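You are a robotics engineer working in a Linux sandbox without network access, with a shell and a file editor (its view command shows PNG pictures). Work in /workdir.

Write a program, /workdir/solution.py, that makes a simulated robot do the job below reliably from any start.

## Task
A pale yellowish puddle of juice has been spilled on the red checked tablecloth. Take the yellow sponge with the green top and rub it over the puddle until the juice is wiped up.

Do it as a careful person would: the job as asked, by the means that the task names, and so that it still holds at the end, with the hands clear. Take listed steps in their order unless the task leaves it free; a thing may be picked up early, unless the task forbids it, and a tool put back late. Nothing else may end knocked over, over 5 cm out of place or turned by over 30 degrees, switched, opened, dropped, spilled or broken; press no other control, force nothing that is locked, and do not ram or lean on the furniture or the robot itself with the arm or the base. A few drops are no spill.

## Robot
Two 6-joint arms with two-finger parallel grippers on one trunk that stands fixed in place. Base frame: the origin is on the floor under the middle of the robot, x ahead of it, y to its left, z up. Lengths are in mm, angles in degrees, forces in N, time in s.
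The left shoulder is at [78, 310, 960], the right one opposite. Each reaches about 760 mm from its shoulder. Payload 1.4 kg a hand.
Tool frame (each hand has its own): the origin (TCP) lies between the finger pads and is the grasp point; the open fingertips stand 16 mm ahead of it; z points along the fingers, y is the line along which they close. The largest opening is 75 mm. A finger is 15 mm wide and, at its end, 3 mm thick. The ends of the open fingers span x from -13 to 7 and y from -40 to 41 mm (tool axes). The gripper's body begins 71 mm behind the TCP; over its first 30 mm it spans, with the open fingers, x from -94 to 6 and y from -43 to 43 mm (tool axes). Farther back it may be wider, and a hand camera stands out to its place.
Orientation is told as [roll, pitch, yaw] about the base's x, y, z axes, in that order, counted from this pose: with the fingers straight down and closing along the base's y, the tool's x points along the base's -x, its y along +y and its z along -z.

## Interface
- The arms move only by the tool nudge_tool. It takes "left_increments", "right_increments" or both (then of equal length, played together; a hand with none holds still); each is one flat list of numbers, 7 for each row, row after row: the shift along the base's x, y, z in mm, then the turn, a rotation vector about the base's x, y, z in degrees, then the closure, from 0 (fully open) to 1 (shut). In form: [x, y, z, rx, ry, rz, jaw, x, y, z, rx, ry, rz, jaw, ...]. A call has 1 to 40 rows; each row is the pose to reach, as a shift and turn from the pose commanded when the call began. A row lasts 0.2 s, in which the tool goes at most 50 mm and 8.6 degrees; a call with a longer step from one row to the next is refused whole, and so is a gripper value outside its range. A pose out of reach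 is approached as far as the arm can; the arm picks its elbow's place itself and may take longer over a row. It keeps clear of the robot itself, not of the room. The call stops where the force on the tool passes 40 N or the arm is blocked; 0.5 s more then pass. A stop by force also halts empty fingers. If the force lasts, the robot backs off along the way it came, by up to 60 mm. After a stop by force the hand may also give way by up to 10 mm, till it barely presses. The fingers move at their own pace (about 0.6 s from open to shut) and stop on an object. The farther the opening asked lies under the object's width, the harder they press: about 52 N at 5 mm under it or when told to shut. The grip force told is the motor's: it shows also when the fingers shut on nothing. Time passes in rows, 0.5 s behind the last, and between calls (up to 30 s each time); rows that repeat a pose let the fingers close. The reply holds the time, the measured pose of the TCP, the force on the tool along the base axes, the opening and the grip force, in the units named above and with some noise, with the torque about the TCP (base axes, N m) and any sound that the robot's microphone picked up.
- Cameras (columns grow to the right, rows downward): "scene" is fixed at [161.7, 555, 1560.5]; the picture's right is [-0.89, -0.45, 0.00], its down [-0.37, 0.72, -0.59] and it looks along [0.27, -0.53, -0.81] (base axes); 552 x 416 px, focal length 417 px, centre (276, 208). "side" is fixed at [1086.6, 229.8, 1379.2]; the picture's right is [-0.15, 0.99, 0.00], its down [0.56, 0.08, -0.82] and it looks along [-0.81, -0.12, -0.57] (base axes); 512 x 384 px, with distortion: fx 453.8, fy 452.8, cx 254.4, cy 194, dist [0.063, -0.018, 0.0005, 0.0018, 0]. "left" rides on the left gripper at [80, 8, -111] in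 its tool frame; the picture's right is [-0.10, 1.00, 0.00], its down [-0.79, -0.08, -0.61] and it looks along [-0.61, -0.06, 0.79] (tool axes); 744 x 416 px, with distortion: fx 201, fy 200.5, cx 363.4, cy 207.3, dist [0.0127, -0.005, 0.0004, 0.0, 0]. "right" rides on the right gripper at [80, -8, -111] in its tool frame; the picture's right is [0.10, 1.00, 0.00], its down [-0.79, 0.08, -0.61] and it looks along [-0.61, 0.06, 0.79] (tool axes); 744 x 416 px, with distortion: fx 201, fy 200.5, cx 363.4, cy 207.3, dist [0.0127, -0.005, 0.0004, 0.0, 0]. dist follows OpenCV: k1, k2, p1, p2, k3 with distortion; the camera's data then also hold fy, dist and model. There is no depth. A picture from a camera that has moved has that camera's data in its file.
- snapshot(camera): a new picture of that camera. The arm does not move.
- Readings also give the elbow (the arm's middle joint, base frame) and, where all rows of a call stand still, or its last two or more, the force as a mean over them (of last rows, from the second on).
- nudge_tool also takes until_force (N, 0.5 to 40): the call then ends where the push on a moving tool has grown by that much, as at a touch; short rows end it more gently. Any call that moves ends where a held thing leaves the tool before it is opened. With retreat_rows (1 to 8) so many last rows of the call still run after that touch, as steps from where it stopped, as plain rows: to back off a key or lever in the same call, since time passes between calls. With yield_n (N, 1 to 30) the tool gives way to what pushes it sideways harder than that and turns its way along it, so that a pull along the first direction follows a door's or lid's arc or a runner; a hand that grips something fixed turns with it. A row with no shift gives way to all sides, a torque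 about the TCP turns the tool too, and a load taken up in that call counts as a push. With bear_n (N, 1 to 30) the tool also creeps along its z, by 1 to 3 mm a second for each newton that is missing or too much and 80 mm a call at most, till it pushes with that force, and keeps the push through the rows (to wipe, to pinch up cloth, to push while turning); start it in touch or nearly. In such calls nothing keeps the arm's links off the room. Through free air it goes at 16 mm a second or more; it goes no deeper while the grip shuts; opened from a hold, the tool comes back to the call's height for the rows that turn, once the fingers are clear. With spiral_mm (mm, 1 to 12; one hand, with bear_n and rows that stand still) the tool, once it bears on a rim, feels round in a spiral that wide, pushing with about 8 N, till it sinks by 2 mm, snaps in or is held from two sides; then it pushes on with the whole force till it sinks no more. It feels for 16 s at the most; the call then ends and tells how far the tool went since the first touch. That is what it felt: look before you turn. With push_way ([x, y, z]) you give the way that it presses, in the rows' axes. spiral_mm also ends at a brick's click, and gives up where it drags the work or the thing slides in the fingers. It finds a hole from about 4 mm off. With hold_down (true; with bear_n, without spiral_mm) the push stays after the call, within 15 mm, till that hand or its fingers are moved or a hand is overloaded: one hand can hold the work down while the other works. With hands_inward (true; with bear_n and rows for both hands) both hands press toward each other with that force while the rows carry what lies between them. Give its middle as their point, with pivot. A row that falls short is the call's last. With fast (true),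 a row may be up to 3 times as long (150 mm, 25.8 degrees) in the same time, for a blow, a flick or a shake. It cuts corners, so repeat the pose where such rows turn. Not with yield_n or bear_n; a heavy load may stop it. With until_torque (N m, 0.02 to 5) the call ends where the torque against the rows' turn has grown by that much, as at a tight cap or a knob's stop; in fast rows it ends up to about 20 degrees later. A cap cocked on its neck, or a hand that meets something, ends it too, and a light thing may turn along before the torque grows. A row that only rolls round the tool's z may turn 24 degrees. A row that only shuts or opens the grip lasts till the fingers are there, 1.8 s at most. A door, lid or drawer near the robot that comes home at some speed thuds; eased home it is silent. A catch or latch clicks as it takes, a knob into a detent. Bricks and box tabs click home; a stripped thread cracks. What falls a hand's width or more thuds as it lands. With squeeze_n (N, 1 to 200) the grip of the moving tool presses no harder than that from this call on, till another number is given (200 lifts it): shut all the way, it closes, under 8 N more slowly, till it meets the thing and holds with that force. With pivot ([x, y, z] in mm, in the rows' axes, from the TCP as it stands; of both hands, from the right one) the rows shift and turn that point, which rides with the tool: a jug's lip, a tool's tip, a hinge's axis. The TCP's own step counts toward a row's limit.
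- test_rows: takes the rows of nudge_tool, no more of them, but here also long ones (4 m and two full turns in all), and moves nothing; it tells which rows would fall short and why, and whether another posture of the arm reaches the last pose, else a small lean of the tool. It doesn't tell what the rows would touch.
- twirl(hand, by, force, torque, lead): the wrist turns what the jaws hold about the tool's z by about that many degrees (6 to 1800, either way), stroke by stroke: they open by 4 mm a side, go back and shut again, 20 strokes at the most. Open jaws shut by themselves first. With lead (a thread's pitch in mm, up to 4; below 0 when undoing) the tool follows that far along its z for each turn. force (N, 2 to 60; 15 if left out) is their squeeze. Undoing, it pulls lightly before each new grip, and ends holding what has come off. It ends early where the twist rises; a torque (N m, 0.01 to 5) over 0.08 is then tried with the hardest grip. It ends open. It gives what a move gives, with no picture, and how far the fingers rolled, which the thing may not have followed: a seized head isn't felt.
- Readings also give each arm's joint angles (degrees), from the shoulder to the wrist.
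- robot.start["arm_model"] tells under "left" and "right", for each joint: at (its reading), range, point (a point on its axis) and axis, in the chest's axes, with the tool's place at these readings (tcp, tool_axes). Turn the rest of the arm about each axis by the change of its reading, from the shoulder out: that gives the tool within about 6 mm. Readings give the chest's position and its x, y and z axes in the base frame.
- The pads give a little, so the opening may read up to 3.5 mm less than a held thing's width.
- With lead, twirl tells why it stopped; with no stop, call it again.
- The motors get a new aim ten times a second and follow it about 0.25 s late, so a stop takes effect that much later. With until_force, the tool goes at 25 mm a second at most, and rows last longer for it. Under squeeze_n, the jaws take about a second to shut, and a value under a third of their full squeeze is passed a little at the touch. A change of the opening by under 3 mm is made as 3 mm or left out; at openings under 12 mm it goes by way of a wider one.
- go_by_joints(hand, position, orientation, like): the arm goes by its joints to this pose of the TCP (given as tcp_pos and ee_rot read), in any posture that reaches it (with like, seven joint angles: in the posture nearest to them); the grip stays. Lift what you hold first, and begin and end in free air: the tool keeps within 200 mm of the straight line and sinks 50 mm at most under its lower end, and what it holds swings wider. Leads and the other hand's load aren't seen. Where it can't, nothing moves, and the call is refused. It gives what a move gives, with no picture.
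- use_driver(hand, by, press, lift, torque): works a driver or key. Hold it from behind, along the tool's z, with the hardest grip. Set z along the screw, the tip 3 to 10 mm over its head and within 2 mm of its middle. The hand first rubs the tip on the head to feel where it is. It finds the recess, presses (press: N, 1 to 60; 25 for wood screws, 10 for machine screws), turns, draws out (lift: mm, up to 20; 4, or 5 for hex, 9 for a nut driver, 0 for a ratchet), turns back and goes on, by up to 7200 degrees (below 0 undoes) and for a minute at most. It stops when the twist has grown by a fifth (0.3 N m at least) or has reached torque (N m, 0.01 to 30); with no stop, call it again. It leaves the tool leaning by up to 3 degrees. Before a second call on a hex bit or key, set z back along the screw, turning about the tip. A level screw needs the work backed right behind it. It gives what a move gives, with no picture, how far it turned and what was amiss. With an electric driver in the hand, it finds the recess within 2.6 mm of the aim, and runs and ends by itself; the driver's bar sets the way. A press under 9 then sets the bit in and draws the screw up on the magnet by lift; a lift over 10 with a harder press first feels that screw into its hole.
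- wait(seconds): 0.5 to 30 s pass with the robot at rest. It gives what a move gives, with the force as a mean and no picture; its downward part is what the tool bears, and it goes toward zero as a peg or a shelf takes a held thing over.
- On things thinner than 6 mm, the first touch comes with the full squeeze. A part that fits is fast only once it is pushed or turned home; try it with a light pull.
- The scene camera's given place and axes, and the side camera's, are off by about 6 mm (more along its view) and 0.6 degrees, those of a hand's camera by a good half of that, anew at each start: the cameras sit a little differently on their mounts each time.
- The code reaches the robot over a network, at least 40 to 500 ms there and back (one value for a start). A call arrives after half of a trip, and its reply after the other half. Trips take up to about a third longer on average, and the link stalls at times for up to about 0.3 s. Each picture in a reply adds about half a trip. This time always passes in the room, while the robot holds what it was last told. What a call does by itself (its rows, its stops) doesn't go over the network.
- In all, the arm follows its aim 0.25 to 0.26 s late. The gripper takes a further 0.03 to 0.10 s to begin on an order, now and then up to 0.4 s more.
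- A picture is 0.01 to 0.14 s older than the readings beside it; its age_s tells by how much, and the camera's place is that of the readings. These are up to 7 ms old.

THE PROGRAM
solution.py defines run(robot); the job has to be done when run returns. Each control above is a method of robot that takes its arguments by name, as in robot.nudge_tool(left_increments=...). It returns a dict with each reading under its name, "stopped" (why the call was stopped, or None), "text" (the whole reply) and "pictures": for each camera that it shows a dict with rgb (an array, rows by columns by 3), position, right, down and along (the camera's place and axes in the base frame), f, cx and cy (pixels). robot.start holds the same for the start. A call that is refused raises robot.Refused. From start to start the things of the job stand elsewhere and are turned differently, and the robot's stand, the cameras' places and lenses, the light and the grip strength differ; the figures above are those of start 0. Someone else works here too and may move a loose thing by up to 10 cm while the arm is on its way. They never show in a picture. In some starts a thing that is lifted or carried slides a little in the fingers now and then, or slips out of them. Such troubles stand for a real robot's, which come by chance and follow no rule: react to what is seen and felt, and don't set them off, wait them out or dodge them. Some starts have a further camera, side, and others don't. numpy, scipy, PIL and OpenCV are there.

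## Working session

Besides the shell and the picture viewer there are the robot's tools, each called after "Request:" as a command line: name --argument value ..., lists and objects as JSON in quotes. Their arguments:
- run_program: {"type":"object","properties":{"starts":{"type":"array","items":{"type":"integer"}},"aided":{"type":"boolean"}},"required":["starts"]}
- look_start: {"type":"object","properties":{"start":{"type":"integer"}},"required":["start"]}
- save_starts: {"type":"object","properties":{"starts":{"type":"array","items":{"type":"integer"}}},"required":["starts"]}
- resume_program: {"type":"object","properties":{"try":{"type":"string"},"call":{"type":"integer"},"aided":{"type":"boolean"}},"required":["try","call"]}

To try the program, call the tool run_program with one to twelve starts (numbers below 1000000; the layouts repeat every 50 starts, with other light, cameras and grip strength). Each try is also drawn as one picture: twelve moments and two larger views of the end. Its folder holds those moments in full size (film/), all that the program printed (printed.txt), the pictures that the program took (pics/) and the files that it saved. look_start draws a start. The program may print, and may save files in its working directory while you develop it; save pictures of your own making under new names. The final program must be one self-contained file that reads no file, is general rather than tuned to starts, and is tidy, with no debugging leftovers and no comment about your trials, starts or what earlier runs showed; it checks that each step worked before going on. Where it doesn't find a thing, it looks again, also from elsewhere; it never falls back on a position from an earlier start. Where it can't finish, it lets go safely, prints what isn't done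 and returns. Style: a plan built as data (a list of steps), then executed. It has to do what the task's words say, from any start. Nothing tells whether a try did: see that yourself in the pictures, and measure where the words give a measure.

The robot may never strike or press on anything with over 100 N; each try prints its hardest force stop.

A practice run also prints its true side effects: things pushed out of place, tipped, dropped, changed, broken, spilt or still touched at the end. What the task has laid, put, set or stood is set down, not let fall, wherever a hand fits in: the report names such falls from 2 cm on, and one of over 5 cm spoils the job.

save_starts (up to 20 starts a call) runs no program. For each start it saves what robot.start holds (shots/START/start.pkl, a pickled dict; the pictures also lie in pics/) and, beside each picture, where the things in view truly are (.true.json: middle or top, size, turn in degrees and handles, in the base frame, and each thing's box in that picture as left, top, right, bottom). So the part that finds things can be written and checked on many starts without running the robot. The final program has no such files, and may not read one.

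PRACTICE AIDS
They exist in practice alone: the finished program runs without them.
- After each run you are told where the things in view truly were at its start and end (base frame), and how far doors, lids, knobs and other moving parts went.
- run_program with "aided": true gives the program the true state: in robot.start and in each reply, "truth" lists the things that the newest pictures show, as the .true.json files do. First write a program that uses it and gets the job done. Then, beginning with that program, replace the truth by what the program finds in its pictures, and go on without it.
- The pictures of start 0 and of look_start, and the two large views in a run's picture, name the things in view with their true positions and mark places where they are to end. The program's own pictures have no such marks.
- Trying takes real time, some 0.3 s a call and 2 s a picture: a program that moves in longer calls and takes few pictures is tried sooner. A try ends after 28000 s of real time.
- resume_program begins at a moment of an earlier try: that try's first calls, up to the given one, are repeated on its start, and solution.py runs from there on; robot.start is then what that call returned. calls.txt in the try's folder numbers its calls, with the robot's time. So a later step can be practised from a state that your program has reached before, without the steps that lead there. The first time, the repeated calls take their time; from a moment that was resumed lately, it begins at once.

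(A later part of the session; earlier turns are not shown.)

```bash
cd /workdir && cat src/a_head.py src/f_job.py
```

```text
"""Wipe a puddle of juice off the tablecloth with the sponge.

Lengths are in mm and angles in degrees, in the robot's base frame.
"""
from collections import namedtuple
from functools import lru_cache
from itertools import product

import cv2
import numpy as np
from scipy import ndimage
from scipy.optimize import least_squares
from scipy.spatial.transform import Rotation

TABLE_Z = 760.0                 # nominal; each grasp measures the height anew
SPONGE_L, SPONGE_W, SPONGE_H = 93.0, 63.0, 32.0
SPONGE_CORNER = 7.0             # radius of its upright edges
SCOURER_H = 6.0                 # thickness of its green layer

# Outline of an open finger as the hand camera sees it, in the tool frame.
FINGER_EDGE = np.array([[-22, 37.5, -15], [-9, 37.5, 2], [4, 37.5, 16.5],
                        [5, 41, 15.5], [5, 46.5, -12], [5, 54.5, -31]])
FINGER_ROOT = np.array([[5, 66, -50], [5, 66, -75], [-50, 37.5, -45]])
PALM = np.array([[5, -66, -60], [5, 66, -60], [5, 45, -125], [5, -45, -125]])

OPENING = 75.0
TIP_LENGTH = 16.0               # from the TCP to the fingertips
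TIP_CLEARANCE = 10.0            # from the fingertips to the table in a grasp
GRIP_WIDTH = 36.0               # the foam is pinched to this width
HOLD_FORCE = 2.0                # least grip force that shows foam between the fingers, N
HOVER = 42.0                    # height over the grasp of the last look
LIFT, CARRY = 30.0, 22.0        # heights over the table to which the sponge is lifted and then sent
CLEAR_Z = TABLE_Z + 90          # from this height up, an empty hand passes over the sponge
SAG = 4.0                       # the lifted sponge hangs so much lower in the fingers
RUN_IN = 24.0                   # length of the straight way down to an exact pose
PUSH = 90.0                     # length of the push that brings a sponge in reach
PUSH_WIDTH = 14.0               # opening of the fingers in that push
STRAINED = 10.0                 # rather than use a grasp that costs more, the sponge is pushed nearer
SQUARE = (8.0, 10.0)            # most roll and offset of a sponge that lies square between the fingers
SLID = (0.935, 0.7)             # a sponge with less of its first seeming width or grip force has slid
LEAST_ELBOW_BEND = 30.0
PARK = {"left": np.array([270.0, 520.0, 960.0]), "right": np.array([300.0, -400.0, 960.0])}
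OTHER = {"left": "right", "right": "left"}
LOOKOUTS = [("left", 330.0), ("left", 150.0), ("right", 0.0), ("right", -200.0)]  # hand and y

WIPE_MARGIN = 14.0              # the strokes cover so much more than the juice that was seen
CREEP = 20.0                    # the puddle may spread by so much while the sponge is fetched
LANE_SPACING = 36.0
LEAST_STROKE = 110.0
THING_CLEARANCE = 30.0          # from the wiping sponge to other things
DRAG = (12.0, 32.0)             # the hand trails its command by this much when it rubs lightly
IN_PLACE = (30.0, 20.0)         # a sponge that is off by less distance and angle lies in its place
MOST_ATTEMPTS = 14
MOST_WIPES = 4

DRY_TINT, WET_TINT = 0.05, 0.06
SPONGE_GLOW = 38.0              # the foam tints the cloth this far round it
CELL = 2.0                      # the table is mapped in cells of this size
GRID = np.stack(np.meshgrid(np.arange(260, 840, CELL), np.arange(-480, 560, CELL), [TABLE_Z],
                            indexing="ij"), -1)[:, :, 0]

UP = np.array([0.0, 0.0, 1.0])
FINGERS_DOWN = np.diag([-1.0, 1.0, -1.0])


# ---------------------------------------------------------------- geometry

def turn(vector):
    return cv2.Rodrigues(np.radians(np.asarray(vector, float)))[0]


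def turn_vector(matrix):
    return Rotation.from_matrix(matrix).as_rotvec(degrees=True)


def remainder(move, done):
    """What is left of a move (a shift and a turn vector) after part of it is done."""
    return np.r_[move[:3] - done[:3], turn_vector(turn(move[3:]) @ turn(done[3:]).T)]


def heading(yaw):
    return np.array([np.cos(np.radians(yaw)), np.sin(np.radians(yaw)), 0.0])


def bearing(vector):
    return np.degrees(np.arctan2(vector[1], vector[0]))


def wrap(angle, period=360.0):
    return (angle + period / 2) % period - period / 2


def flat_distance(a, b):
    return float(np.hypot(a[0] - b[0], a[1] - b[1]))


def tool_axes(yaw, tilt, roll=0.0):
    """Fingers down, leaning by tilt toward the heading yaw and by roll to its left."""
    return turn(yaw * UP) @ turn([roll, 0, 0]) @ turn([0, -tilt, 0]) @ FINGERS_DOWN


def tool_yaw(tool):
    return bearing(np.cross(tool[:, 1], UP))


def read_pose(reply, hand):
    angles = Rotation.from_euler("xyz", reply[hand + "_ee_rot"], degrees=True)
    return np.array(reply[hand + "_tcp_pos"], float), angles.as_matrix() @ FINGERS_DOWN



# --------------------------------------------------------------------- job

# action: the name of a method of Job
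Step = namedtuple("Step", "action arguments", defaults=[()])


class Job:
    """What is known of the table, and the steps that the plan is made of."""

    def __init__(self, robot):
        self.rig = Rig(robot)
        self.wiper = None           # the hand nearest to the puddle
        self.puddle = None          # cells where the juice lay at first
        self.juice = None           # cells that are still to be wiped
        self.things = None          # cells that the sponge has to keep off
        self.cloth = None           # cells that have been seen to be cloth
        self.sponge = None          # where it lay when it was last seen
        self.places = {}            # "home", where it was first taken from, and "handover"
        self.lean = 0               # the roll, beyond its reading, of the hand that last looked at it
        self.grasp = None
        self.first_hold = None      # how the sponge sat when the fingers had just shut
        self.rest_z = None          # the holding hand's height when the sponge rests on the table
        self.wipes = 0
        self.unchecked = False      # whether the cloth has been rubbed since it was last looked at

    # Looking

    def survey(self):
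        """Bring the hands out of the way, then find the juice and the sponge."""
        for hand in PARK:
            self.rig.park(hand)
        if self.puddle is None:
            self.find_puddle()
        if self.unchecked:
            self.find_juice()
        self.find_sponge()

    def looks(self):
        """Sets of pictures: from the fixed cameras, then from hands sent over the table."""
        rig = self.rig
        yield [rig.look(camera) for camera in rig.fixed_cameras]
        for hand, y in LOOKOUTS:
            rig.move(hand, np.array([370.0, y, TABLE_Z + 170]), tool_axes(0, 20))
            view = rig.look(hand, calibrate=True)
            rig.park(hand)
            yield [view]

    def look_down_on(self, cells):
        """Map these cells from close by with the empty wiping hand, if it gets there."""
        rig, hand, middle = self.rig, self.wiper, GRID[cells].mean(0)
        yaw = rig.arms[hand].outward(middle)
        for tilt, short in ((20, 25), (25, 25), (30, 35), (35, 50), (35, 80)):
            position, tool = middle - short * heading(yaw) + 105 * UP, tool_axes(yaw, tilt)
            if rig.arms[hand].reaches(position, tool):
                rig.move(hand, position, tool)
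                view = rig.look(hand, calibrate=True)
                rig.park(hand)
                return [TableMap(view)]
        return []

    def find_puddle(self):
        """Find a puddle that a second picture confirms, and map the table round it.

        A hand's camera misplaces what is far off, so only the fixed cameras
        and the close look go into the map.
        """
        fixed = []
        for views in self.looks():
            tables = [TableMap(view) for view in views]
            fixed = fixed or tables
            sightings = [(table, cells) for table in tables for cells in table.puddles()]
            for witness, cells in sorted(sightings, key=lambda sighting: -sighting[1].sum()):
                middle, around = GRID[cells].mean(0), grown(cells, 30)
                self.wiper = min(PARK, key=lambda hand: flat_distance(self.rig.arms[hand].points[0], middle))
                exact = fixed + self.look_down_on(cells)
                parts = [(table, part) for table in exact for part in table.puddles() if (part & around).any()]
                if any(table is not witness for table, _ in parts):
                    self.map_table(exact, np.any([part for _, part in parts], axis=0))
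                    return
        raise Setback("no puddle was found")

    def map_table(self, tables, core):
        runs = [patch for table in tables for patch in patches(table.specks & grown(core, 36))
                if (patch & core).any()]
        self.puddle = np.any([core, *runs], axis=0)
        self.juice = self.puddle | grown(shrunk(core, 20), 20 + CREEP)
        sponge = np.any([table.sponge for table in tables], axis=0)
        marks = np.any([table.marks for table in tables], axis=0) & ~grown(self.puddle | sponge, 16)
        clean = np.any([shrunk(table.cloth, 6) for table in tables], axis=0)
        self.things = marks & grown(shrunk(marks & ~clean, 4), 40)
        self.cloth = np.any([table.cloth for table in tables], axis=0) | sponge

    def find_juice(self):
        """Look for what is left where the puddle was and round it."""
        tables = self.look_down_on(self.puddle)
        tables += [TableMap(self.rig.look(camera)) for camera in self.rig.fixed_cameras]
        self.juice = wet_spots(tables) & grown(self.puddle, 50) & ~grown(self.things, 14)
        self.unchecked = False

    def find_sponge(self):
        """Find the sponge, and keep an earlier close measurement that agrees."""
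        for views in self.looks():
            found = [sponge for view in views for sponge in find_sponges(view)]
            if found:
                best = min(found, key=lambda sponge: sponge.misfit)
                alike = [sponge.top for sponge in found if flat_distance(sponge.top, best.top) < 45]
                place = place_at(np.mean(alike, axis=0), best.yaw)
                if self.sponge is None or not same_place(place, self.sponge, 35, 10):
                    self.sponge = place
                return
        raise Setback("the sponge was not found")

    def measure_sponge(self, hand, calibrate=False):
        """The sponge's place as this hand has to read to get there."""
        view = self.rig.look(hand, calibrate)
        found = [sponge for sponge in find_sponges(view) if flat_distance(sponge.top, self.sponge) < 170]
        if not found:
            raise Setback(f"the {hand} hand does not see the sponge")
        sponge, (tcp, tool) = min(found, key=lambda sponge: sponge.misfit), view.tool
        self.lean = round(np.clip(-sponge.lean @ heading(tool_yaw(tool))[:2], -6, 6))
        top = tcp + turn([*sponge.lean, 0]).T @ (sponge.top - tcp)
        nominal = TABLE_Z + SPONGE_H
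        return place_at(top, sponge.yaw, nominal + np.clip(0.8 * (top[2] - nominal), -10, 12))

    def hold(self, hand):
        view, force = self.rig.look(hand), self.rig.readings[hand + "_grip_force"]
        return Hold(between_fingers(view, self.grasp), *end_face(view, self.grasp), force)

    def check_hold(self, hand):
        hold = self.hold(hand)
        if not (hold.there and self.rig.grips(hand)):
            raise Setback(f"the sponge does not sit in the {hand} hand")
        return hold

    def check_firm(self, hand):
        """A sponge that hangs low or lopsided in the fingers would roll out of them when it is rubbed."""
        hold, first = self.check_hold(hand), self.first_hold
        if not hold.square or hold.width < SLID[0] * first.width or hold.force < SLID[1] * first.force:
            raise Setback(f"the sponge has slid in the {hand} hand")

    # Planning

    def lanes(self):
        lanes = plan_lanes(self.rig.arms[self.wiper], self.juice, self.things)
        if not lanes:
            raise Setback("the sponge cannot be brought to the juice")
        return lanes

    def carrier(self, places):
        """The hand that serves these places best, and at what cost."""
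        costs = {hand: route_cost(arm, places) for hand, arm in self.rig.arms.items()}
        hand = min(costs, key=costs.get)
        return hand, costs[hand]

    def room(self):
        """For each cell, how far the bare, dry cloth reaches all round it."""
        bare = grown(shrunk(grown(self.cloth, 10), 20), 10)
        return clearance(~bare | self.puddle | self.things)

    def handover_place(self, home, strokes):
        """A place on bare cloth beside the puddle that suits both the wiping hand and a carrier."""
        arm, middle = self.rig.arms[self.wiper], GRID[self.puddle].mean(0)
        side, room = -np.sign(arm.points[0, 1]), self.room()
        best, least = None, np.inf
        for nearer, aside, yaw in product((10, 35, 60, 85), (130, 160, 190, 220), (-15, 10, 35)):
            place = place_at(middle + [-nearer, side * aside, 0], side * yaw)
            space = at_points(room, np.array([place]))[0]
            cost = wiping_cost(arm, [*strokes, place]) if space > 62 else np.inf
            cost += (max(100 - space, 0) / 25) ** 2
            if cost < least:
                cost += self.carrier([home, self.sponge, place])[1]
            if cost < least:
                best, least = place, cost
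        return best

    def find_handover(self, home, strokes):
        """Find a handover place, mapping more of the cloth as long as there is none."""
        place, looks = self.handover_place(home, strokes), self.looks()
        while place is None and (views := next(looks, None)) is not None:
            for table in map(TableMap, views):
                self.cloth |= table.cloth | table.sponge
            place = self.handover_place(home, strokes)
        return place

    def must_wipe(self):
        return self.juice.any() and self.wipes < MOST_WIPES

    def astray(self):
        return "home" in self.places and not same_place(self.sponge, self.places["home"], *IN_PLACE)

    def work_left(self):
        return self.must_wipe() or self.astray()

    def fetch(self, hand, destination, strokes=()):
        return [Step("park", (OTHER[hand],)), Step("pick_up", (hand, destination, strokes))]

    def transfer(self, source, name, target):
        hand, _ = self.carrier([source, target])
        return self.fetch(hand, name) + [Step("lay_down", (hand, name))]

    def plan(self):
        """The steps from the present state to the end of the job; a push nearer is a plan by itself."""
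        steps, lying = [], self.sponge
        if self.work_left() and self.carrier([lying])[1] > STRAINED:
            for hand, arm in self.rig.arms.items():
                if push := plan_push(arm, lying, self.room()):
                    return [Step("push_nearer", (hand, push))]
        home = self.places.get("home", lying)
        if self.must_wipe():
            arm, rest, target = self.rig.arms[self.wiper], "home", home
            strokes = [lane[end] for lane in self.lanes() for end in (0, len(lane) // 2, -1)]
            if wiping_cost(arm, [*strokes, lying, home]) > wiping_cost(arm, strokes) + 1.5:
                handover = self.find_handover(home, strokes)
                if handover is not None:
                    rest, target = "handover", handover
                    self.places[rest] = target
            if wiping_cost(arm, [*strokes, lying, target]) > wiping_cost(arm, [*strokes, target]) + 1.5:
                steps += self.transfer(lying, rest, target)
            steps += self.fetch(self.wiper, rest, strokes)
            steps += [Step("wipe"), Step("lay_down", (self.wiper, rest)), Step("check_cloth")]
            lying = target
        if not same_place(lying, home, *IN_PLACE):
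            steps += self.transfer(lying, "home", home)
        return steps + [Step("park", (hand,)) for hand in PARK]

    # Steps

    def park(self, hand):
        self.rig.park(hand)

    def push_nearer(self, hand, push):
        """Push the sponge, which lies too far off and too crosswise for a good grasp, toward the robot."""
        rig = self.rig
        for afar in (75, 20):
            rig.move(hand, self.sponge[:3] + HOVER * UP - afar * push.tool[:, 2], push.tool)
            self.sponge = before = self.measure_sponge(hand, calibrate=True)
        push = plan_push(rig.arms[hand], before, self.room())
        if push is None:
            raise Setback(f"the {hand} hand does not get beside the sponge")
        start, way, tool, _ = push
        rig.set_opening(hand, PUSH_WIDTH)
        rig.move(hand, start + (HOVER + RUN_IN) * UP, tool)
        for _ in range(2):
            rig.approach(hand, start + HOVER * UP, tool)
        rig.lower_to(hand, start[2])
        rig.play(hand, [[*(length * way), 0, 0, 0] for length in (PUSH + 25, PUSH)], step=6)
        rig.rise_to(hand, CLEAR_Z)
        rig.set_opening(hand, OPENING)
        rig.park(hand)
        self.find_sponge()
        if self.sponge == before:
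            raise Setback("the push did not move the sponge")

    def hover(self, hand, goals):
        """Home in over the sponge, look by look, for a grasp that also reaches the goals; give its pose."""
        rig, arm = self.rig, self.rig.arms[hand]
        close_looks, steady = 0, False
        for count in range(14):
            kept = [self.grasp] if close_looks else []
            self.grasp = best_grasp(arm, [self.sponge, *goals], self.lean if count else 0, kept)
            if self.grasp is None:
                raise Setback(f"the sponge lies out of the {hand} hand's reach")
            position, tool = reached_pose(arm, self.grasp, self.sponge)
            here, axes = rig.pose(hand)
            off, askew = flat_distance(here, position), np.linalg.norm(turn_vector(tool @ axes.T))
            aside = abs((here - position) @ heading(self.sponge.yaw + 90))
            if close_looks > 1 and steady and aside < 0.9 + count / 5 and off < 8 and askew < 4:
                return position
            afar = count == 0 or off > 80 or askew > 20
            if afar:
                rig.move(hand, position + 45 * UP - 60 * tool[:, 2], tool)
            else:
                rig.approach(hand, position + (HOVER if close_looks else HOVER + 10) * UP, tool)
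            expected, self.sponge = self.sponge, self.measure_sponge(hand, calibrate=afar)
            steady = same_place(self.sponge, expected, 5, 4) and abs(self.sponge.z - expected.z) < 4
            close_looks = 0 if afar else close_looks + 1
        raise Setback(f"the {hand} hand did not settle over the sponge")

    def pick_up(self, hand, destination, strokes):
        rig = self.rig
        goals = [*strokes, self.places[destination]] if destination in self.places else strokes
        self.rest_z = self.hover(hand, goals)[2]
        rig.lower_to(hand, self.rest_z)
        if not self.hold(hand).square:
            raise Setback(f"the {hand} fingers did not get to both sides of the sponge")
        rig.set_opening(hand, GRIP_WIDTH)
        self.first_hold = self.check_hold(hand)
        self.places.setdefault("home", self.sponge)
        self.lift(hand)

    def lift(self, hand):
        self.rig.rise_to(hand, self.rest_z + LIFT)
        self.check_hold(hand)

    def carry(self, hand, position, tool):
        """Carry the sponge to just over a pose."""
        position = np.r_[position[:2], self.rest_z]
        self.rig.move(hand, position + CARRY * UP, tool, step=15)
        self.check_hold(hand)
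        for height in (20, 14):
            self.rig.approach(hand, position + height * UP, tool)

    def set_down(self, hand):
        """Lower the sponge, open the fingers and take them off it.

        They are drawn off its end, since rising beside it could roll it over;
        but a finger that lies on it would drag it over, and so goes straight up.
        """
        rig = self.rig
        rig.lower_to(hand, self.rest_z + SAG)
        rig.open_up(hand)
        if self.hold(hand).square:
            rig.draw_back(hand)
        rig.rise_to(hand, CLEAR_Z)

    def wipe(self):
        """Rub to and fro along the lanes, toward the robot and out again, with a light, even drag."""
        rig, hand, lanes = self.rig, self.wiper, self.lanes()
        self.carry(hand, *grasp_pose(self.grasp, lanes[0][0]))
        self.check_firm(hand)
        rig.lower_to(hand, self.rest_z + SAG)
        rig.touch_down(hand)
        sent = rig.pose(hand)[0]
        for count, lane in enumerate(lanes + lanes[::-1]):
            points = [grasp_pose(self.grasp, place)[0] for place in lane[::-1 if count % 2 else 1]]
            rig.play(hand, [[*(point - sent)[:2], 0, 0, 0, 0] for point in points], step=12)
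            sent = points[-1]
            self.check_hold(hand)
            trail = flat_distance(rig.pose(hand)[0], sent)
            if not DRAG[0] < trail < DRAG[1]:
                rig.shift(hand, (4 if trail > DRAG[0] else -3) * UP)
        self.wipes, self.unchecked = self.wipes + 1, True
        self.lift(hand)

    def lay_down(self, hand, name):
        place = self.places[name]
        pose = reached_pose(self.rig.arms[hand], self.grasp, place)
        if pose is None:
            raise Setback(f"the {hand} hand cannot lay the sponge at its {name} place")
        self.carry(hand, *pose)
        self.check_hold(hand)
        self.sponge = place
        self.set_down(hand)
        self.sponge = self.measure_sponge(hand)
        if not same_place(self.sponge, place, *IN_PLACE):
            raise Setback(f"the sponge does not lie at its {name} place")

    def check_cloth(self):
        self.find_juice()
        if self.juice.any():
            raise Setback("some juice is left")

    # Giving up a step, or the job

    def let_go(self):
        """Set the sponge down where it is, if it is held, and take the hands away."""
        rig = self.rig
        for hand in PARK:
            moves = [(self.set_down, ())] if rig.grips(hand) else []
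            if rig.opening[hand] < OPENING:
                moves.append((rig.set_opening, (OPENING,)))
            for move, arguments in moves + [(rig.park, ())]:
                try:
                    move(hand, *arguments)
                except (Setback, rig.robot.Refused) as trouble:
                    print(f"While letting go: {trouble}")

    def undone(self):
        left = []
        if self.juice is None or self.juice.any():
            left.append("the juice is not all wiped up")
        if self.astray():
            left.append("the sponge is not back in its place")
        return left


def run(robot):
    job = Job(robot)
    for _ in range(MOST_ATTEMPTS):
        try:
            job.survey()
            for step in job.plan():
                getattr(job, step.action)(*step.arguments)
            if not job.work_left():
                break
        except (Setback, robot.Refused) as trouble:
            print(f"Setback: {trouble}")
            job.let_go()
    undone = job.undone()
    if undone:
        print("Not done: " + "; ".join(undone))
    else:
        print("Done: the juice is wiped up and the sponge is laid down")
```

```bash
cd /workdir && cat src/d_rig.py src/e_grasp.py
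```

```text
# ------------------------------------------------------------------- robot

class Setback(Exception):
    """A step did not work; the job is looked at and planned again."""


class Arm:
    """Kinematics of one arm, to tell which poses it reaches with room to spare."""

    def __init__(self, start, hand):
        model = start["arm_model"][hand]
        chest, origin = np.array(start["chest axes"], float), np.array(start["chest position"], float)
        self.real = real = np.linalg.norm(model["axis"], axis=1) > 0.5
        self.angles = np.array(model["at"], float)[real]
        self.low, self.high = (np.array(model["range"], float)[real] + [6, -6]).T
        self.low[2] = LEAST_ELBOW_BEND
        self.points = np.array(model["point"], float)[real] @ chest + origin
        self.axes = np.array(model["axis"], float)[real] @ chest
        self.tool = np.array(model["tcp"]) @ chest + origin, (np.array(model["tool_axes"]) @ chest).T

    def forward(self, angles):
        rotation, shift, points, axes = np.eye(3), np.zeros(3), [], []
        for change, point, axis in zip(angles - self.angles, self.points, self.axes):
            points.append(rotation @ point + shift)
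            axes.append(rotation @ axis)
            rotation = rotation @ turn(axis * change)
            shift = points[-1] - rotation @ point
        return rotation @ self.tool[0] + shift, rotation @ self.tool[1], np.array(points), np.array(axes)

    def balls(self, readings):
        """Balls that enclose the arm at these joint readings."""
        tcp, _, points, _ = self.forward(np.array(readings, float)[self.real])
        links = [(centre, 55) for a, b in zip(points, points[1:]) for centre in np.linspace(a, b, 8)]
        forearm = zip(np.linspace(points[2], points[3], 8), np.linspace(95, 55, 8))
        return [*links, *forearm, *((centre, 90) for centre in np.linspace(points[-1], tcp, 4)[:-1])]

    def outward(self, point):
        return bearing(point - self.points[0])

    def reaches(self, position, tool):
        angles = self.angles.clip(self.low, self.high)
        angles[0] += self.axes[0, 2] * wrap(self.outward(position) - self.outward(self.points[3]))
        least = np.inf
        for count in range(25):
            here, axes_here, points, axes = self.forward(angles)
            error = np.r_[position - here, 3.5 * turn_vector(tool @ axes_here.T)]
            if np.linalg.norm(error) < 1:
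                return True
            if count > 5 and np.linalg.norm(error) > 0.97 * least:
                break
            least = np.linalg.norm(error)
            jacobian = np.vstack([np.radians(np.cross(axes, here - points).T), 3.5 * axes.T])
            step = jacobian.T @ np.linalg.solve(jacobian @ jacobian.T + 0.02 * np.eye(6), error)
            angles = (angles + step * min(1, 25 / np.abs(step).max())).clip(self.low, self.high)
        return False


class Rig:
    """The robot's moves and cameras, with its latest readings."""

    def __init__(self, robot):
        self.robot = robot
        self.readings = robot.start
        self.arms = {hand: Arm(robot.start, hand) for hand in PARK}
        self.opening = {hand: OPENING for hand in PARK}
        pictures = robot.start["pictures"]
        self.fixed_cameras = [name for name in pictures if name not in PARK]
        self.finger_views = {hand: [View(pictures[hand], self.pose(hand))] for hand in PARK}
        self.mounts = {hand: views[0] for hand, views in self.finger_views.items()}
        self.offsets = {hand: mount_offset(views) for hand, views in self.finger_views.items()}

    def pose(self, hand):
        return read_pose(self.readings, hand)

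    def look(self, camera, calibrate=False):
        picture = self.robot.snapshot(camera=camera)["pictures"][camera]
        if camera not in PARK:
            return View(picture, balls=[ball for hand, arm in self.arms.items()
                                        for ball in arm.balls(self.readings[hand + "_joint angles"])])
        first, view = self.mounts[camera], View(picture)
        motion = turn(turn_vector(view.axes.T @ first.axes))
        view.tool = view.position + motion @ (first.tool[0] - first.position), motion @ first.tool[1]
        if calibrate:
            self.finger_views[camera] = self.finger_views[camera][-2:] + [View(picture, view.tool)]
            self.offsets[camera] = mount_offset(self.finger_views[camera])
        view.position = view.position + view.tool[1] @ self.offsets[camera]
        return view

    def send(self, hand, legs, step):
        """Go through legs, step mm a row; tell why the arm stopped, if it did."""
        rows, last = [], np.zeros(6)
        for leg in legs:
            length, angle = np.linalg.norm((leg - last).reshape(2, 3), axis=1)
            count = int(np.ceil(max(length / step, angle / 6, 1)))
            rows.extend(np.linspace(last, leg, count + 1)[1:])
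            last = leg
        done, closure = np.zeros(6), 1 - self.opening[hand] / OPENING
        for first in range(0, len(rows), 40):
            part = rows[first:first + 40]
            flat = [float(value) for row in part for value in (*remainder(row, done), closure)]
            self.readings = self.robot.nudge_tool(**{hand + "_increments": flat})
            if self.readings["stopped"]:
                break
            done = part[-1]
        return self.readings["stopped"]

    def play(self, hand, legs, step):
        """Go through legs, each a shift and a turn from the pose commanded now.

        Foam that gives between the fingers can be reported as lost, so the
        move goes on as long as the grip force shows that it is still there.
        """
        legs = np.array(legs, float)
        for _ in range(4):
            position, tool = self.pose(hand)
            stopped = self.send(hand, legs, step)
            if not stopped:
                return
            if not ("left the tool" in stopped and self.grips(hand)):
                break
            here, axes = self.pose(hand)
            legs = [remainder(leg, np.r_[here - position, turn_vector(axes @ tool.T)]) for leg in legs]
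        raise Setback(f"the {hand} arm {stopped}")

    def shift(self, hand, vector, step=12):
        self.play(hand, [[*vector, 0, 0, 0]], step)

    def move(self, hand, position, tool=None, step=25):
        """Go to a pose by the readings; a wide turn leads through the outward heading."""
        here, axes = self.pose(hand)
        tool = axes if tool is None else tool
        swing = tool_yaw(tool) - tool_yaw(axes)
        if abs(swing) > 120:
            self.move(hand, (here + position) / 2, turn(swing / 2 * UP) @ axes, step)
            self.move(hand, position, tool, step)
            return
        self.play(hand, [[*(position - here), *turn_vector(tool @ axes.T)]], step)
        if flat_distance(self.pose(hand)[0], position) > 35:
            raise Setback(f"the {hand} hand did not get where it was sent")

    def approach(self, hand, position, tool):
        """Come down to a nearby pose by a loop that is the same each time.

        The soft joints rest off their aim according to the way they last
        moved. The loop repeats that error, so a second go makes up for it,
        and it stays as it is when the hand goes on straight down.
        """
        here, axes = self.pose(hand)
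        error = np.r_[position - here, turn_vector(tool @ axes.T)]
        above = error + np.r_[RUN_IN * UP, 0, 0, 0]
        detour = np.r_[15 * heading(self.arms[hand].outward(position) + 140), 3 * tool @ [0.6, 0, 1]]
        self.play(hand, [above + detour, above, error], step=8)

    def set_opening(self, hand, width):
        self.opening[hand] = width
        for _ in range(3):
            self.shift(hand, np.zeros(3))
            if abs(self.readings[hand + "_grip_width"] - width) < 3:
                return
        raise Setback(f"the {hand} fingers do not move to {width:.0f} mm")

    def grips(self, hand):
        return self.opening[hand] < OPENING and self.readings[hand + "_grip_force"] > HOLD_FORCE

    def rise_to(self, hand, z):
        for _ in range(5):
            lack = z - self.pose(hand)[0][2]
            if lack < 6:
                return
            self.shift(hand, max(lack, 10) * UP)
        raise Setback(f"the {hand} hand does not rise")

    def lower_to(self, hand, z):
        for short in (12, 0, 0):
            excess = self.pose(hand)[0][2] - z - short
            if excess > 2:
                self.shift(hand, -excess * UP, step=5)

    def open_up(self, hand):
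        """Open the fingers with the joints' slack taken up, or the hand would sink when it draws back."""
        z = self.pose(hand)[0][2]
        for _ in range(7):
            self.shift(hand, 4 * UP)
            if self.pose(hand)[0][2] > z + 1.5:
                break
        self.set_opening(hand, OPENING)

    def draw_back(self, hand):
        back = -heading(tool_yaw(self.pose(hand)[1]))
        self.play(hand, [[*(way * back - 4 * UP), 0, 0, 0] for way in (16, SPONGE_L / 2 + 20)], step=7)

    def touch_down(self, hand):
        """Push down till the hand stops following, then ease off so that the sponge just touches."""
        resisted = 0.0
        for _ in range(14):
            before = self.pose(hand)[0][2]
            self.shift(hand, -8 * UP, step=4)
            z = self.pose(hand)[0][2]
            resisted = max(resisted + 8 - (before - z), 0)
            if resisted > (5 if z < TABLE_Z + SPONGE_H + 10 else 35):
                self.shift(hand, (resisted - 2) * UP, step=4)
                return
        raise Setback("the sponge did not meet the table")

    def park(self, hand):
        if np.linalg.norm(self.pose(hand)[0] - PARK[hand]) > 40:
            self.rise_to(hand, CLEAR_Z)
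            self.move(hand, PARK[hand], FINGERS_DOWN, step=35)


# ------------------------------------------------------ grasps and strokes

# The middle of the sponge's green face and the heading of its long side.
Place = namedtuple("Place", "x y z yaw")
# tilt, roll: the tool's attitude to the level sponge; back: how far behind its middle it is held;
# lean: how much of the roll does not show in the readings
Grasp = namedtuple("Grasp", "tilt roll back lean", defaults=[0])
# start, tool: the hand's pose beside the sponge; way: the direction in which it pushes
Push = namedtuple("Push", "start way tool cost")
# there, square: whether the sponge is between the fingers, and level and midway between them;
# width, force: its seeming width and the grip force, which both shrink as it slides down
Hold = namedtuple("Hold", "there square width force")


def place_at(point, yaw, z=TABLE_Z + SPONGE_H):
    return Place(float(point[0]), float(point[1]), float(z), float(yaw))


def same_place(a, b, distance, angle):
    return flat_distance(a, b) < distance and abs(wrap(a.yaw - b.yaw, 180)) < angle


def grasp_cost(grasp):
    return (grasp.roll / 3) ** 2 + (grasp.back / 9) ** 2 + ((grasp.tilt - 15) / 18) ** 2


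@lru_cache(maxsize=None)
def grasps(lean):
    """The grasps of a hand with this lean, the most level and central first."""
    choices = product((0, 10, 20, 25, 30, 35, 40), (0, 4, -4, 8, -8, 12, -12), (0, 8, 16, 26))
    return sorted((Grasp(tilt, roll + lean, back, lean) for tilt, roll, back in choices
                   if back < 20 or tilt == 40), key=grasp_cost)


def grasp_pose(grasp, place):
    """The tool's pose when it holds the sponge at this place, with the fingertips evenly on both sides."""
    ahead, aside, _ = tool_axes(0, grasp.tilt, grasp.roll)[:, 2]
    height = TIP_CLEARANCE + TIP_LENGTH + 30 * abs(np.sin(np.radians(grasp.roll)))
    offset = turn(place.yaw * UP) @ [-grasp.back - 8 * ahead, -TIP_LENGTH * aside, height - SPONGE_H]
    return place[:3] + offset, tool_axes(place.yaw, grasp.tilt, grasp.roll - grasp.lean)


@lru_cache(maxsize=None)
def reached_pose(arm, grasp, place):
    """The grasp's pose at a place from whichever end of the sponge the arm reaches, or None."""
    outward = arm.outward(np.array(place[:3]))
    aside = wrap(place.yaw - outward, 180)
    for angle in (aside, wrap(aside + 180)):
        position, tool = grasp_pose(grasp, place._replace(yaw=outward + angle))
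        if abs(angle) < 112 and all(arm.reaches(position + z * UP, tool) for z in (HOVER + RUN_IN, 0)):
            return position, tool
    return None


def best_grasp(arm, places, lean=0, preferred=()):
    """The most level and central grasp with which the arm reaches all the places, or None."""
    return next((grasp for grasp in [*preferred, *grasps(lean)]
                 if all(reached_pose(arm, grasp, place) for place in places)), None)


def route_cost(arm, places, lean=0):
    grasp = best_grasp(arm, places, lean)
    return np.inf if grasp is None else grasp_cost(grasp)


def wiping_cost(arm, places):
    """Rubbing needs a level grasp, so the arm must be able to make up for a lean to either side."""
    return max(route_cost(arm, places, lean) for lean in (-4, 4))


def reaching_tool(arm, points):
    """The most upright outward attitude in which the tool gets down to all these points, or None."""
    tools = (tool_axes(arm.outward(points[0]), tilt) for tilt in range(20, 50, 5))
    return next((tool for tool in tools
                 if all(arm.reaches(point + z * UP, tool) for point in points for z in (HOVER, 0))), None)


def plan_push(arm, place, room):
    """A push on the far corner of one of the sponge's ends, or None if the arm reaches neither.

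    The push runs sideways and slants toward the robot. Of the two ends, that one
    is taken which leaves the sponge nearer to the shoulder and on freer cloth.
    """
    top, pushes = np.array(place[:3]), []
    for axis in (heading(place.yaw), -heading(place.yaw)):
        way = heading(bearing([min(axis[0], -0.33), axis[1]]))
        far = np.cross(axis, UP) * np.sign(axis[1])
        start = top - SPONGE_L / 2 * axis + 21 * far - 34 * way + 2 * UP
        goal = top + PUSH * way
        tool = reaching_tool(arm, [start, start + PUSH * way])
        if axis[0] < 0.85 and tool is not None:
            space = np.minimum(at_points(room, np.array([start, goal])), [25, 50]).sum()
            pushes.append(Push(start, way, tool, flat_distance(goal, arm.points[0]) - 2 * space))
    return min(pushes, key=lambda push: push.cost, default=None)


def held_pixels(view, grasp, points):
    """Where a hand's picture shows these points, given in the axes of the sponge that it holds."""
    position, tool = grasp_pose(grasp._replace(lean=0), Place(0, 0, 0, 0))
    return view.project(view.from_tool((points - position) @ tool))


def end_face(view, grasp):
    """Whether a hand's picture shows the sponge's yellow end square to the grasp, and how wide."""
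    plane = np.stack(np.meshgrid([-SPONGE_L / 2], np.arange(-60, 61), np.arange(-55, 25)), -1)[:, 0]
    pixels = held_pixels(view, grasp, plane).astype(np.float32)
    rgb = cv2.remap(cv2.GaussianBlur(view.rgb, (0, 0), 1.0), pixels, None, cv2.INTER_LINEAR)
    faces = patches(ndimage.binary_opening(sponge_colours(rgb)[1], iterations=3))
    if not faces:
        return False, 0.0
    face = plane[max(faces, key=np.sum)][:, 1:]
    variances, axes = np.linalg.eigh(np.cov(face.T))
    roll, aside = wrap(bearing(axes[:, -1]), 180), face[:, 0].mean()
    return abs(roll) < SQUARE[0] and abs(aside) < SQUARE[1], np.sqrt(12 * variances[-1])


def between_fingers(view, grasp):
    """Whether a hand's picture shows the sponge's green top and yellow end about where the grasp has them."""
    end, side = -SPONGE_L / 2, SPONGE_W / 2 - 8
    seam = [[end, -side, -SCOURER_H], [end, side, -SCOURER_H]]
    top = seam + [[end / 2, side / 2, 0], [end / 2, -side / 2, 0]]
    face = seam + [[end, side, -SPONGE_H], [end, -side, -SPONGE_H]]
    green, yellow = sponge_colours(cv2.GaussianBlur(view.rgb, (0, 0), 1.0))

    def shows(colour, corners, slide):
        inside = np.zeros(colour.shape, np.uint8)
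        outline = held_pixels(view, grasp, np.add(corners, [slide, 0, 0]))
        cv2.fillPoly(inside, [outline.round().astype(np.int32)], 1)
        return colour[inside > 0].mean() > 0.2

    return any(shows(green, top, slide) and shows(yellow, face, slide) for slide in (0, 8, -8))


def plan_lanes(arm, juice, things):
    """Rows of places for the sponge, each running sideways, from far to near.

    Together they cover the juice with a margin, and they bend round other things.
    """
    cells = GRID[grown(juice, WIPE_MARGIN)]
    yaw = arm.outward(cells.mean(0)) / 2
    ahead, left = heading(yaw), heading(yaw + 90)
    depth, across = cells @ ahead, cells @ left
    room = clearance(things)
    rim = scourer_points(np.zeros(3), yaw, (0, 0))
    rim = np.vstack([rim, (rim + np.roll(rim, 1, 0)) / 2])
    longest = Grasp(tilt=40, roll=0, back=0)

    def nearest_free(point):
        for shift in sorted(range(-65, 40, 5), key=abs):
            place = place_at(point + shift * ahead, yaw)
            if at_points(room, place[:3] + rim).min() > THING_CLEARANCE and reached_pose(arm, longest, place):
                return [place]
        return []

    far = max(depth.max() - SPONGE_L / 2 + 4, depth.mean() + 8)
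    near = min(depth.min() + SPONGE_L / 2 - 4, depth.mean() - 8)
    lanes = []
    for level in np.linspace(far, near, int(np.ceil((far - near) / LANE_SPACING)) + 1):
        band = across[np.abs(depth - level) < SPONGE_L / 2]
        if band.size:
            stroke = max(np.ptp(band) - 20, LEAST_STROKE)
            stops = (band.max() + band.min()) / 2 + stroke * np.linspace(0.5, -0.5, 7)
            lanes.append([place for stop in stops for place in nearest_free(level * ahead + stop * left)])
    return [lane for lane in lanes if lane]
```

Request:
run_program --starts '[832,833,807,824,804,826,815,838]'

```text
start 832: the program ran to its end; ended at 250 s after 137 calls; force stops 0; side effects: none; picture: runs/051_start832/film.png
truly, at the start (base frame, mm): sponge middle [486.0, 86.0, 776.0]
truly, at the end (base frame, mm): sponge middle [484.0, 90.0, 776.0]; white lid middle [705.0, -335.0, 875.0], turned -90.0 degrees; empty jar middle [705.0, -335.0, 819.0], turned -90.0 degrees
Done: the juice is wiped up and the sponge is laid down

start 833: the program ran to its end; ended at 241 s after 153 calls; force stops 0; side effects: none; picture: runs/051_start833/film.png
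truly, at the start (base frame, mm): sponge middle [604.0, 181.0, 776.0]; ginger slice middle [699.0, 269.0, 768.0], turned -20.0 degrees; ginger slice middle [704.0, 298.0, 773.0], turned -170.0 degrees; ginger slice middle [702.0, 298.0, 768.0], turned -90.0 degrees; turmeric slice middle [702.0, 170.0, 768.0], turned 120.0 degrees; turmeric slice middle [697.0, 136.0, 767.0], turned 50.0 degrees; white saucer middle [715.0, 280.0, 769.0], turned -90.0 degrees; turmeric slice middle [719.0, 153.0, 773.0], turned -170.0 degrees; blue saucer middle [715.0, 145.0, 769.0], turned -90.0 degrees; turmeric slice middle [717.0, 150.0, 768.0], turned -90.0 degrees; ginger slice middle [727.0, 259.0, 767.0], turned 50.0 degrees; candle middle [690.0, 415.0, 782.0], turned -90.0 degrees; ginger slice middle [733.0, 290.0, 768.0], turned 120.0 degrees; turmeric slice middle [726.0, 128.0, 769.0], turned -20.0 degrees; chilli middle [709.0, 47.0, 764.0], turned -90.0 degrees; chilli middle [708.0, -85.0, 763.0], turned -89.0 degrees
truly, at the end (base frame, mm): sponge middle [591.0, 270.0, 776.0]; empty jar middle [705.0, -335.0, 819.0], turned -90.0 degrees
Done: the juice is wiped up and the sponge is laid down

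start 807: the program ran to its end; ended at 209 s after 138 calls; force stops 0; side effects: none; picture: runs/051_start807/film.png
truly, at the start (base frame, mm): sponge middle [642.0, 13.0, 776.0]; chilli middle [758.0, -185.0, 763.0], turned -89.0 degrees; chilli middle [759.0, -152.0, 764.0], turned -90.0 degrees; chilli middle [759.0, -123.0, 763.0], turned -95.0 degrees; chilli middle [758.0, -84.0, 763.0], turned -93.0 degrees; chilli middle [759.0, -53.0, 764.0], turned -90.0 degrees
truly, at the end (base frame, mm): sponge middle [640.0, 13.0, 776.0]
Done: the juice is wiped up and the sponge is laid down

start 824: the program ran to its end; ended at 199 s after 133 calls; force stops 0; side effects: none; picture: runs/051_start824/film.png
truly, at the start (base frame, mm): sponge middle [629.0, 237.0, 776.0]
truly, at the end (base frame, mm): sponge middle [627.0, 231.0, 776.0]
Done: the juice is wiped up and the sponge is laid down

start 804: the program ran to its end; ended at 253 s after 139 calls; force stops 0; side effects: none; picture: runs/051_start804/film.png
truly, at the start (base frame, mm): sponge middle [565.0, 98.0, 776.0]
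truly, at the end (base frame, mm): sponge middle [561.0, 97.0, 776.0]; white lid middle [705.0, -335.0, 875.0], turned -90.0 degrees; empty jar middle [705.0, -335.0, 819.0], turned -90.0 degrees
Done: the juice is wiped up and the sponge is laid down

start 826: the program ran to its end; ended at 117 s after 72 calls; force stops 0; side effects: none; picture: runs/051_start826/film.png
truly, at the start (base frame, mm): sponge middle [436.0, 122.0, 776.0]; turmeric slice middle [702.0, 170.0, 768.0], turned 120.0 degrees; turmeric slice middle [697.0, 136.0, 767.0], turned 50.0 degrees; ginger slice middle [699.0, 269.0, 768.0], turned -20.0 degrees; ginger slice middle [704.0, 298.0, 773.0], turned -170.0 degrees; chilli middle [709.0, -51.0, 764.0], turned -90.0 degrees; ginger slice middle [702.0, 298.0, 768.0], turned -90.0 degrees; chilli middle [709.0, -23.0, 763.0], turned -95.0 degrees; blue saucer middle [715.0, 145.0, 769.0], turned -90.0 degrees; turmeric root middle [710.0, -184.0, 768.0], turned -90.0 degrees; turmeric slice middle [717.0, 150.0, 768.0], turned -90.0 degrees; white saucer middle [715.0, 280.0, 769.0], turned -90.0 degrees; chilli middle [708.0, 16.0, 763.0], turned -93.0 degrees; turmeric root middle [698.0, -231.0, 768.0], turned -90.0 degrees; ginger slice middle [727.0, 259.0, 767.0], turned 50.0 degrees; turmeric slice middle [726.0, 128.0, 769.0], turned -20.0 degrees
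truly, at the end (base frame, mm): sponge middle [433.0, 119.0, 776.0]; white lid middle [705.0, -335.0, 875.0], turned -90.0 degrees; empty jar middle [705.0, -335.0, 819.0], turned -90.0 degrees
Done: the juice is wiped up and the sponge is laid down

start 815: the program ran to its end; ended at 129 s after 73 calls; force stops 0; side effects: none; picture: runs/051_start815/film.png
truly, at the start (base frame, mm): sponge middle [447.0, 61.0, 776.0]; turmeric slice middle [647.0, 86.0, 767.0], turned 50.0 degrees; turmeric slice middle [652.0, 120.0, 768.0], turned 120.0 degrees; turmeric slice middle [669.0, 103.0, 773.0], turned -170.0 degrees; blue saucer middle [665.0, 95.0, 769.0], turned -90.0 degrees; turmeric slice middle [668.0, 100.0, 768.0], turned -90.0 degrees; ginger slice middle [649.0, 219.0, 768.0], turned -20.0 degrees; chilli middle [659.0, -3.0, 764.0], turned -90.0 degrees; turmeric slice middle [676.0, 78.0, 769.0], turned -20.0 degrees; chilli middle [658.0, -34.0, 763.0], turned -93.0 degrees; ginger slice middle [654.0, 247.0, 773.0], turned -170.0 degrees; ginger slice middle [652.0, 248.0, 768.0], turned -90.0 degrees; white saucer middle [665.0, 230.0, 769.0], turned -90.0 degrees; ginger slice middle [677.0, 209.0, 767.0], turned 50.0 degrees; chilli middle [659.0, -73.0, 763.0], turned -95.0 degrees; chilli middle [658.0, -135.0, 763.0], turned -89.0 degrees
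truly, at the end (base frame, mm): sponge middle [444.0, 56.0, 776.0]; white lid middle [655.0, -385.0, 875.0], turned -90.0 degrees; empty jar middle [655.0, -385.0, 819.0], turned -90.0 degrees; turmeric root middle [648.0, -281.0, 768.0], turned -90.0 degrees; measuring jug middle [705.0, -500.0, 818.0], turned -30.0 degrees; candle middle [640.0, 365.0, 782.0], turned -90.0 degrees; turmeric root middle [659.0, -234.0, 768.0], turned -90.0 degrees; lemon wedge middle [671.0, 581.0, 770.0], turned -85.0 degrees
Done: the juice is wiped up and the sponge is laid down

start 838: the program ran to its end; ended at 238 s after 132 calls; force stops 0; side effects: none; picture: runs/051_start838/film.png
truly, at the start (base frame, mm): sponge middle [540.0, 197.0, 776.0]; chilli middle [708.0, -84.0, 763.0], turned -93.0 degrees; chilli middle [709.0, -53.0, 764.0], turned -90.0 degrees; chilli middle [709.0, -123.0, 763.0], turned -95.0 degrees; chilli middle [709.0, -151.0, 764.0], turned -90.0 degrees; chilli middle [708.0, -185.0, 763.0], turned -89.0 degrees; turmeric slice middle [697.0, 36.0, 767.0], turned 50.0 degrees; lemon wedge middle [721.0, 532.0, 770.0], turned -85.0 degrees; lemon wedge middle [722.0, 577.0, 770.0], turned -98.0 degrees
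truly, at the end (base frame, mm): sponge middle [535.0, 201.0, 776.0]; empty jar middle [705.0, -435.0, 819.0], turned -90.0 degrees; turmeric root middle [698.0, -331.0, 768.0], turned -90.0 degrees
Done: the juice is wiped up and the sponge is laid down
```

```bash
cd /workdir && cat t12.py; echo ----; cat t14.py; python3 t12.py 051; python3 t14.py 051
```

```text
# before / after tint tiles for runs: best fixed view before, scene + side + hand after
from t7 import *
import multiprocessing as mp
from t10 import PUD
def tile(f,c,raw=False,W=130):
    v=view(f); T=TableMap(v)
    i,j=((np.array(c)-GRID[0,0,:2])/CELL).astype(int); w=W//2; sl=np.s_[max(i-w,0):max(i-w,0)+2*w,j-w:j+w]
    if raw: o=cv2.remap(v.rgb,v.project(GRID).astype('f4'),None,1)[sl].clip(0,255).astype('u1')[:,:,::-1].copy()
    else: o=cv2.applyColorMap(np.clip(100+T.tint[sl]*1000,0,255).astype('u1'),cv2.COLORMAP_JET); o[~T.seen[sl]]=0
    return o[::-1,::-1].copy(),T.seen[sl][35:95,35:95].mean()
def row(d):
    fs=sorted(glob.glob(d+'/pics/*.png')); num=lambda f:int(f.split('/')[-1].split('_')[0]); fs.sort(key=num)
    fx=[f for f in fs if f.endswith(('scene.png','side.png')) and num(f)>0]; cams=sorted({f.split('_')[-1] for f in fx}); n=len(cams)
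    c=np.mean([GRID[p].mean(0)[:2] for f in fx[:n] for p in TableMap(view(f)).puddles()] or [PUD.get(int(d.split('start')[1])%50,(540,-100))],0)
    b=max((tile(f,c) for f in fx[:n]),key=lambda x:x[1])[0]
    aft=[tile(f,c) for f in fx[-n:]]; best=fx[-n:][int(np.argmax([a[1] for a in aft]))]
    hand=[f for f in fs if f.endswith('right.png') and num(f)<num(fx[-1])][-1]
    t=[b]+[a[0] for a in aft]+[b*0]*(2-n)+[tile(hand,c)[0],tile(best,c,True)[0]]
    o=np.pad(np.hstack(t),((0,3),(0,8),(0,0)),constant_values=255); cv2.putText(o,d.split('start')[1],(2,124),0,.6,(0,0,0),2); return o
if __name__=='__main__':
    ds=[d for a in sys.argv[1:] for d in sorted(glob.glob(f'runs/{a}*'),key=lambda d:int(d.split('start')[1]))]
    r=mp.Pool(2).map(row,ds)
    while len(r)%2: r.append(r[0]*0)
    cv2.imwrite('m.png',np.vstack([np.hstack(r[k:k+2]) for k in range(0,len(r),2)]))
----
# change between first parked and last fixed pictures, beyond the puddle
from t7 import *
import multiprocessing as mp
from t10 import PUD
def row(d):
    fs=glob.glob(d+'/pics/*.png'); num=lambda f:int(f.split('/')[-1].split('_')[0]); fs.sort(key=num)
    c=PUD.get(int(d.split('start')[1])%50) or centre2(d); best=None
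    xs=np.arange(c[0]+240,c[0]+60,-2.); ys=np.arange(c[1]+400,c[1]-240,-2.); G=np.stack(np.meshgrid(xs,ys,[764.],indexing='ij'),-1)[:,:,0]
    for cam in('scene','side'):
        fx=[f for f in fs if f.endswith(cam+'.png') and num(f)>0]
        if len(fx)<2: continue
        a,b=[cv2.remap(view(f).rgb,view(f).project(G).astype('f4'),None,1) for f in (fx[0],fx[-1])]
        sc=((a[...,0]>1.15*a[...,1])[:,130:270]).mean()
        if best is None or sc>best[0]: best=sc,a,b
    _,a,b=best; b=b*a.mean()/max(b.mean(),1); df=np.abs(cv2.GaussianBlur(a-b,(0,0),1.2)).max(2)
    o=(b*1.2).clip(0,255).astype('u1')[:,:,::-1].copy(); o[df>16]=(255,255,0)
    cv2.putText(o,d.split('start')[1],(2,84),0,.6,(255,255,255),2); return np.pad(o,((0,3),(0,4),(0,0)))
def centre2(d):
    f=sorted(glob.glob(d+'/pics/*s[ci]*e.png'))[2:4]; return np.mean([GRID[p].mean(0)[:2] for x in f for p in TableMap(view(x)).puddles()],0)
if __name__=='__main__':
    ds=[d for a in sys.argv[1:] for d in sorted(glob.glob(f'runs/{a}*'),key=lambda d:int(d.split('start')[1]))]
    r=mp.Pool(2).map(row,ds)
    while len(r)%4: r.append(r[0]*0)
    cv2.imwrite('m.png',np.vstack([np.hstack(r[k:k+4]) for k in range(0,len(r),4)]))
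```

```bash
cd /workdir && cp m.png m14.png && python3 t12.py 051 && cp m.png m12.png
```

```text
(no output)
```

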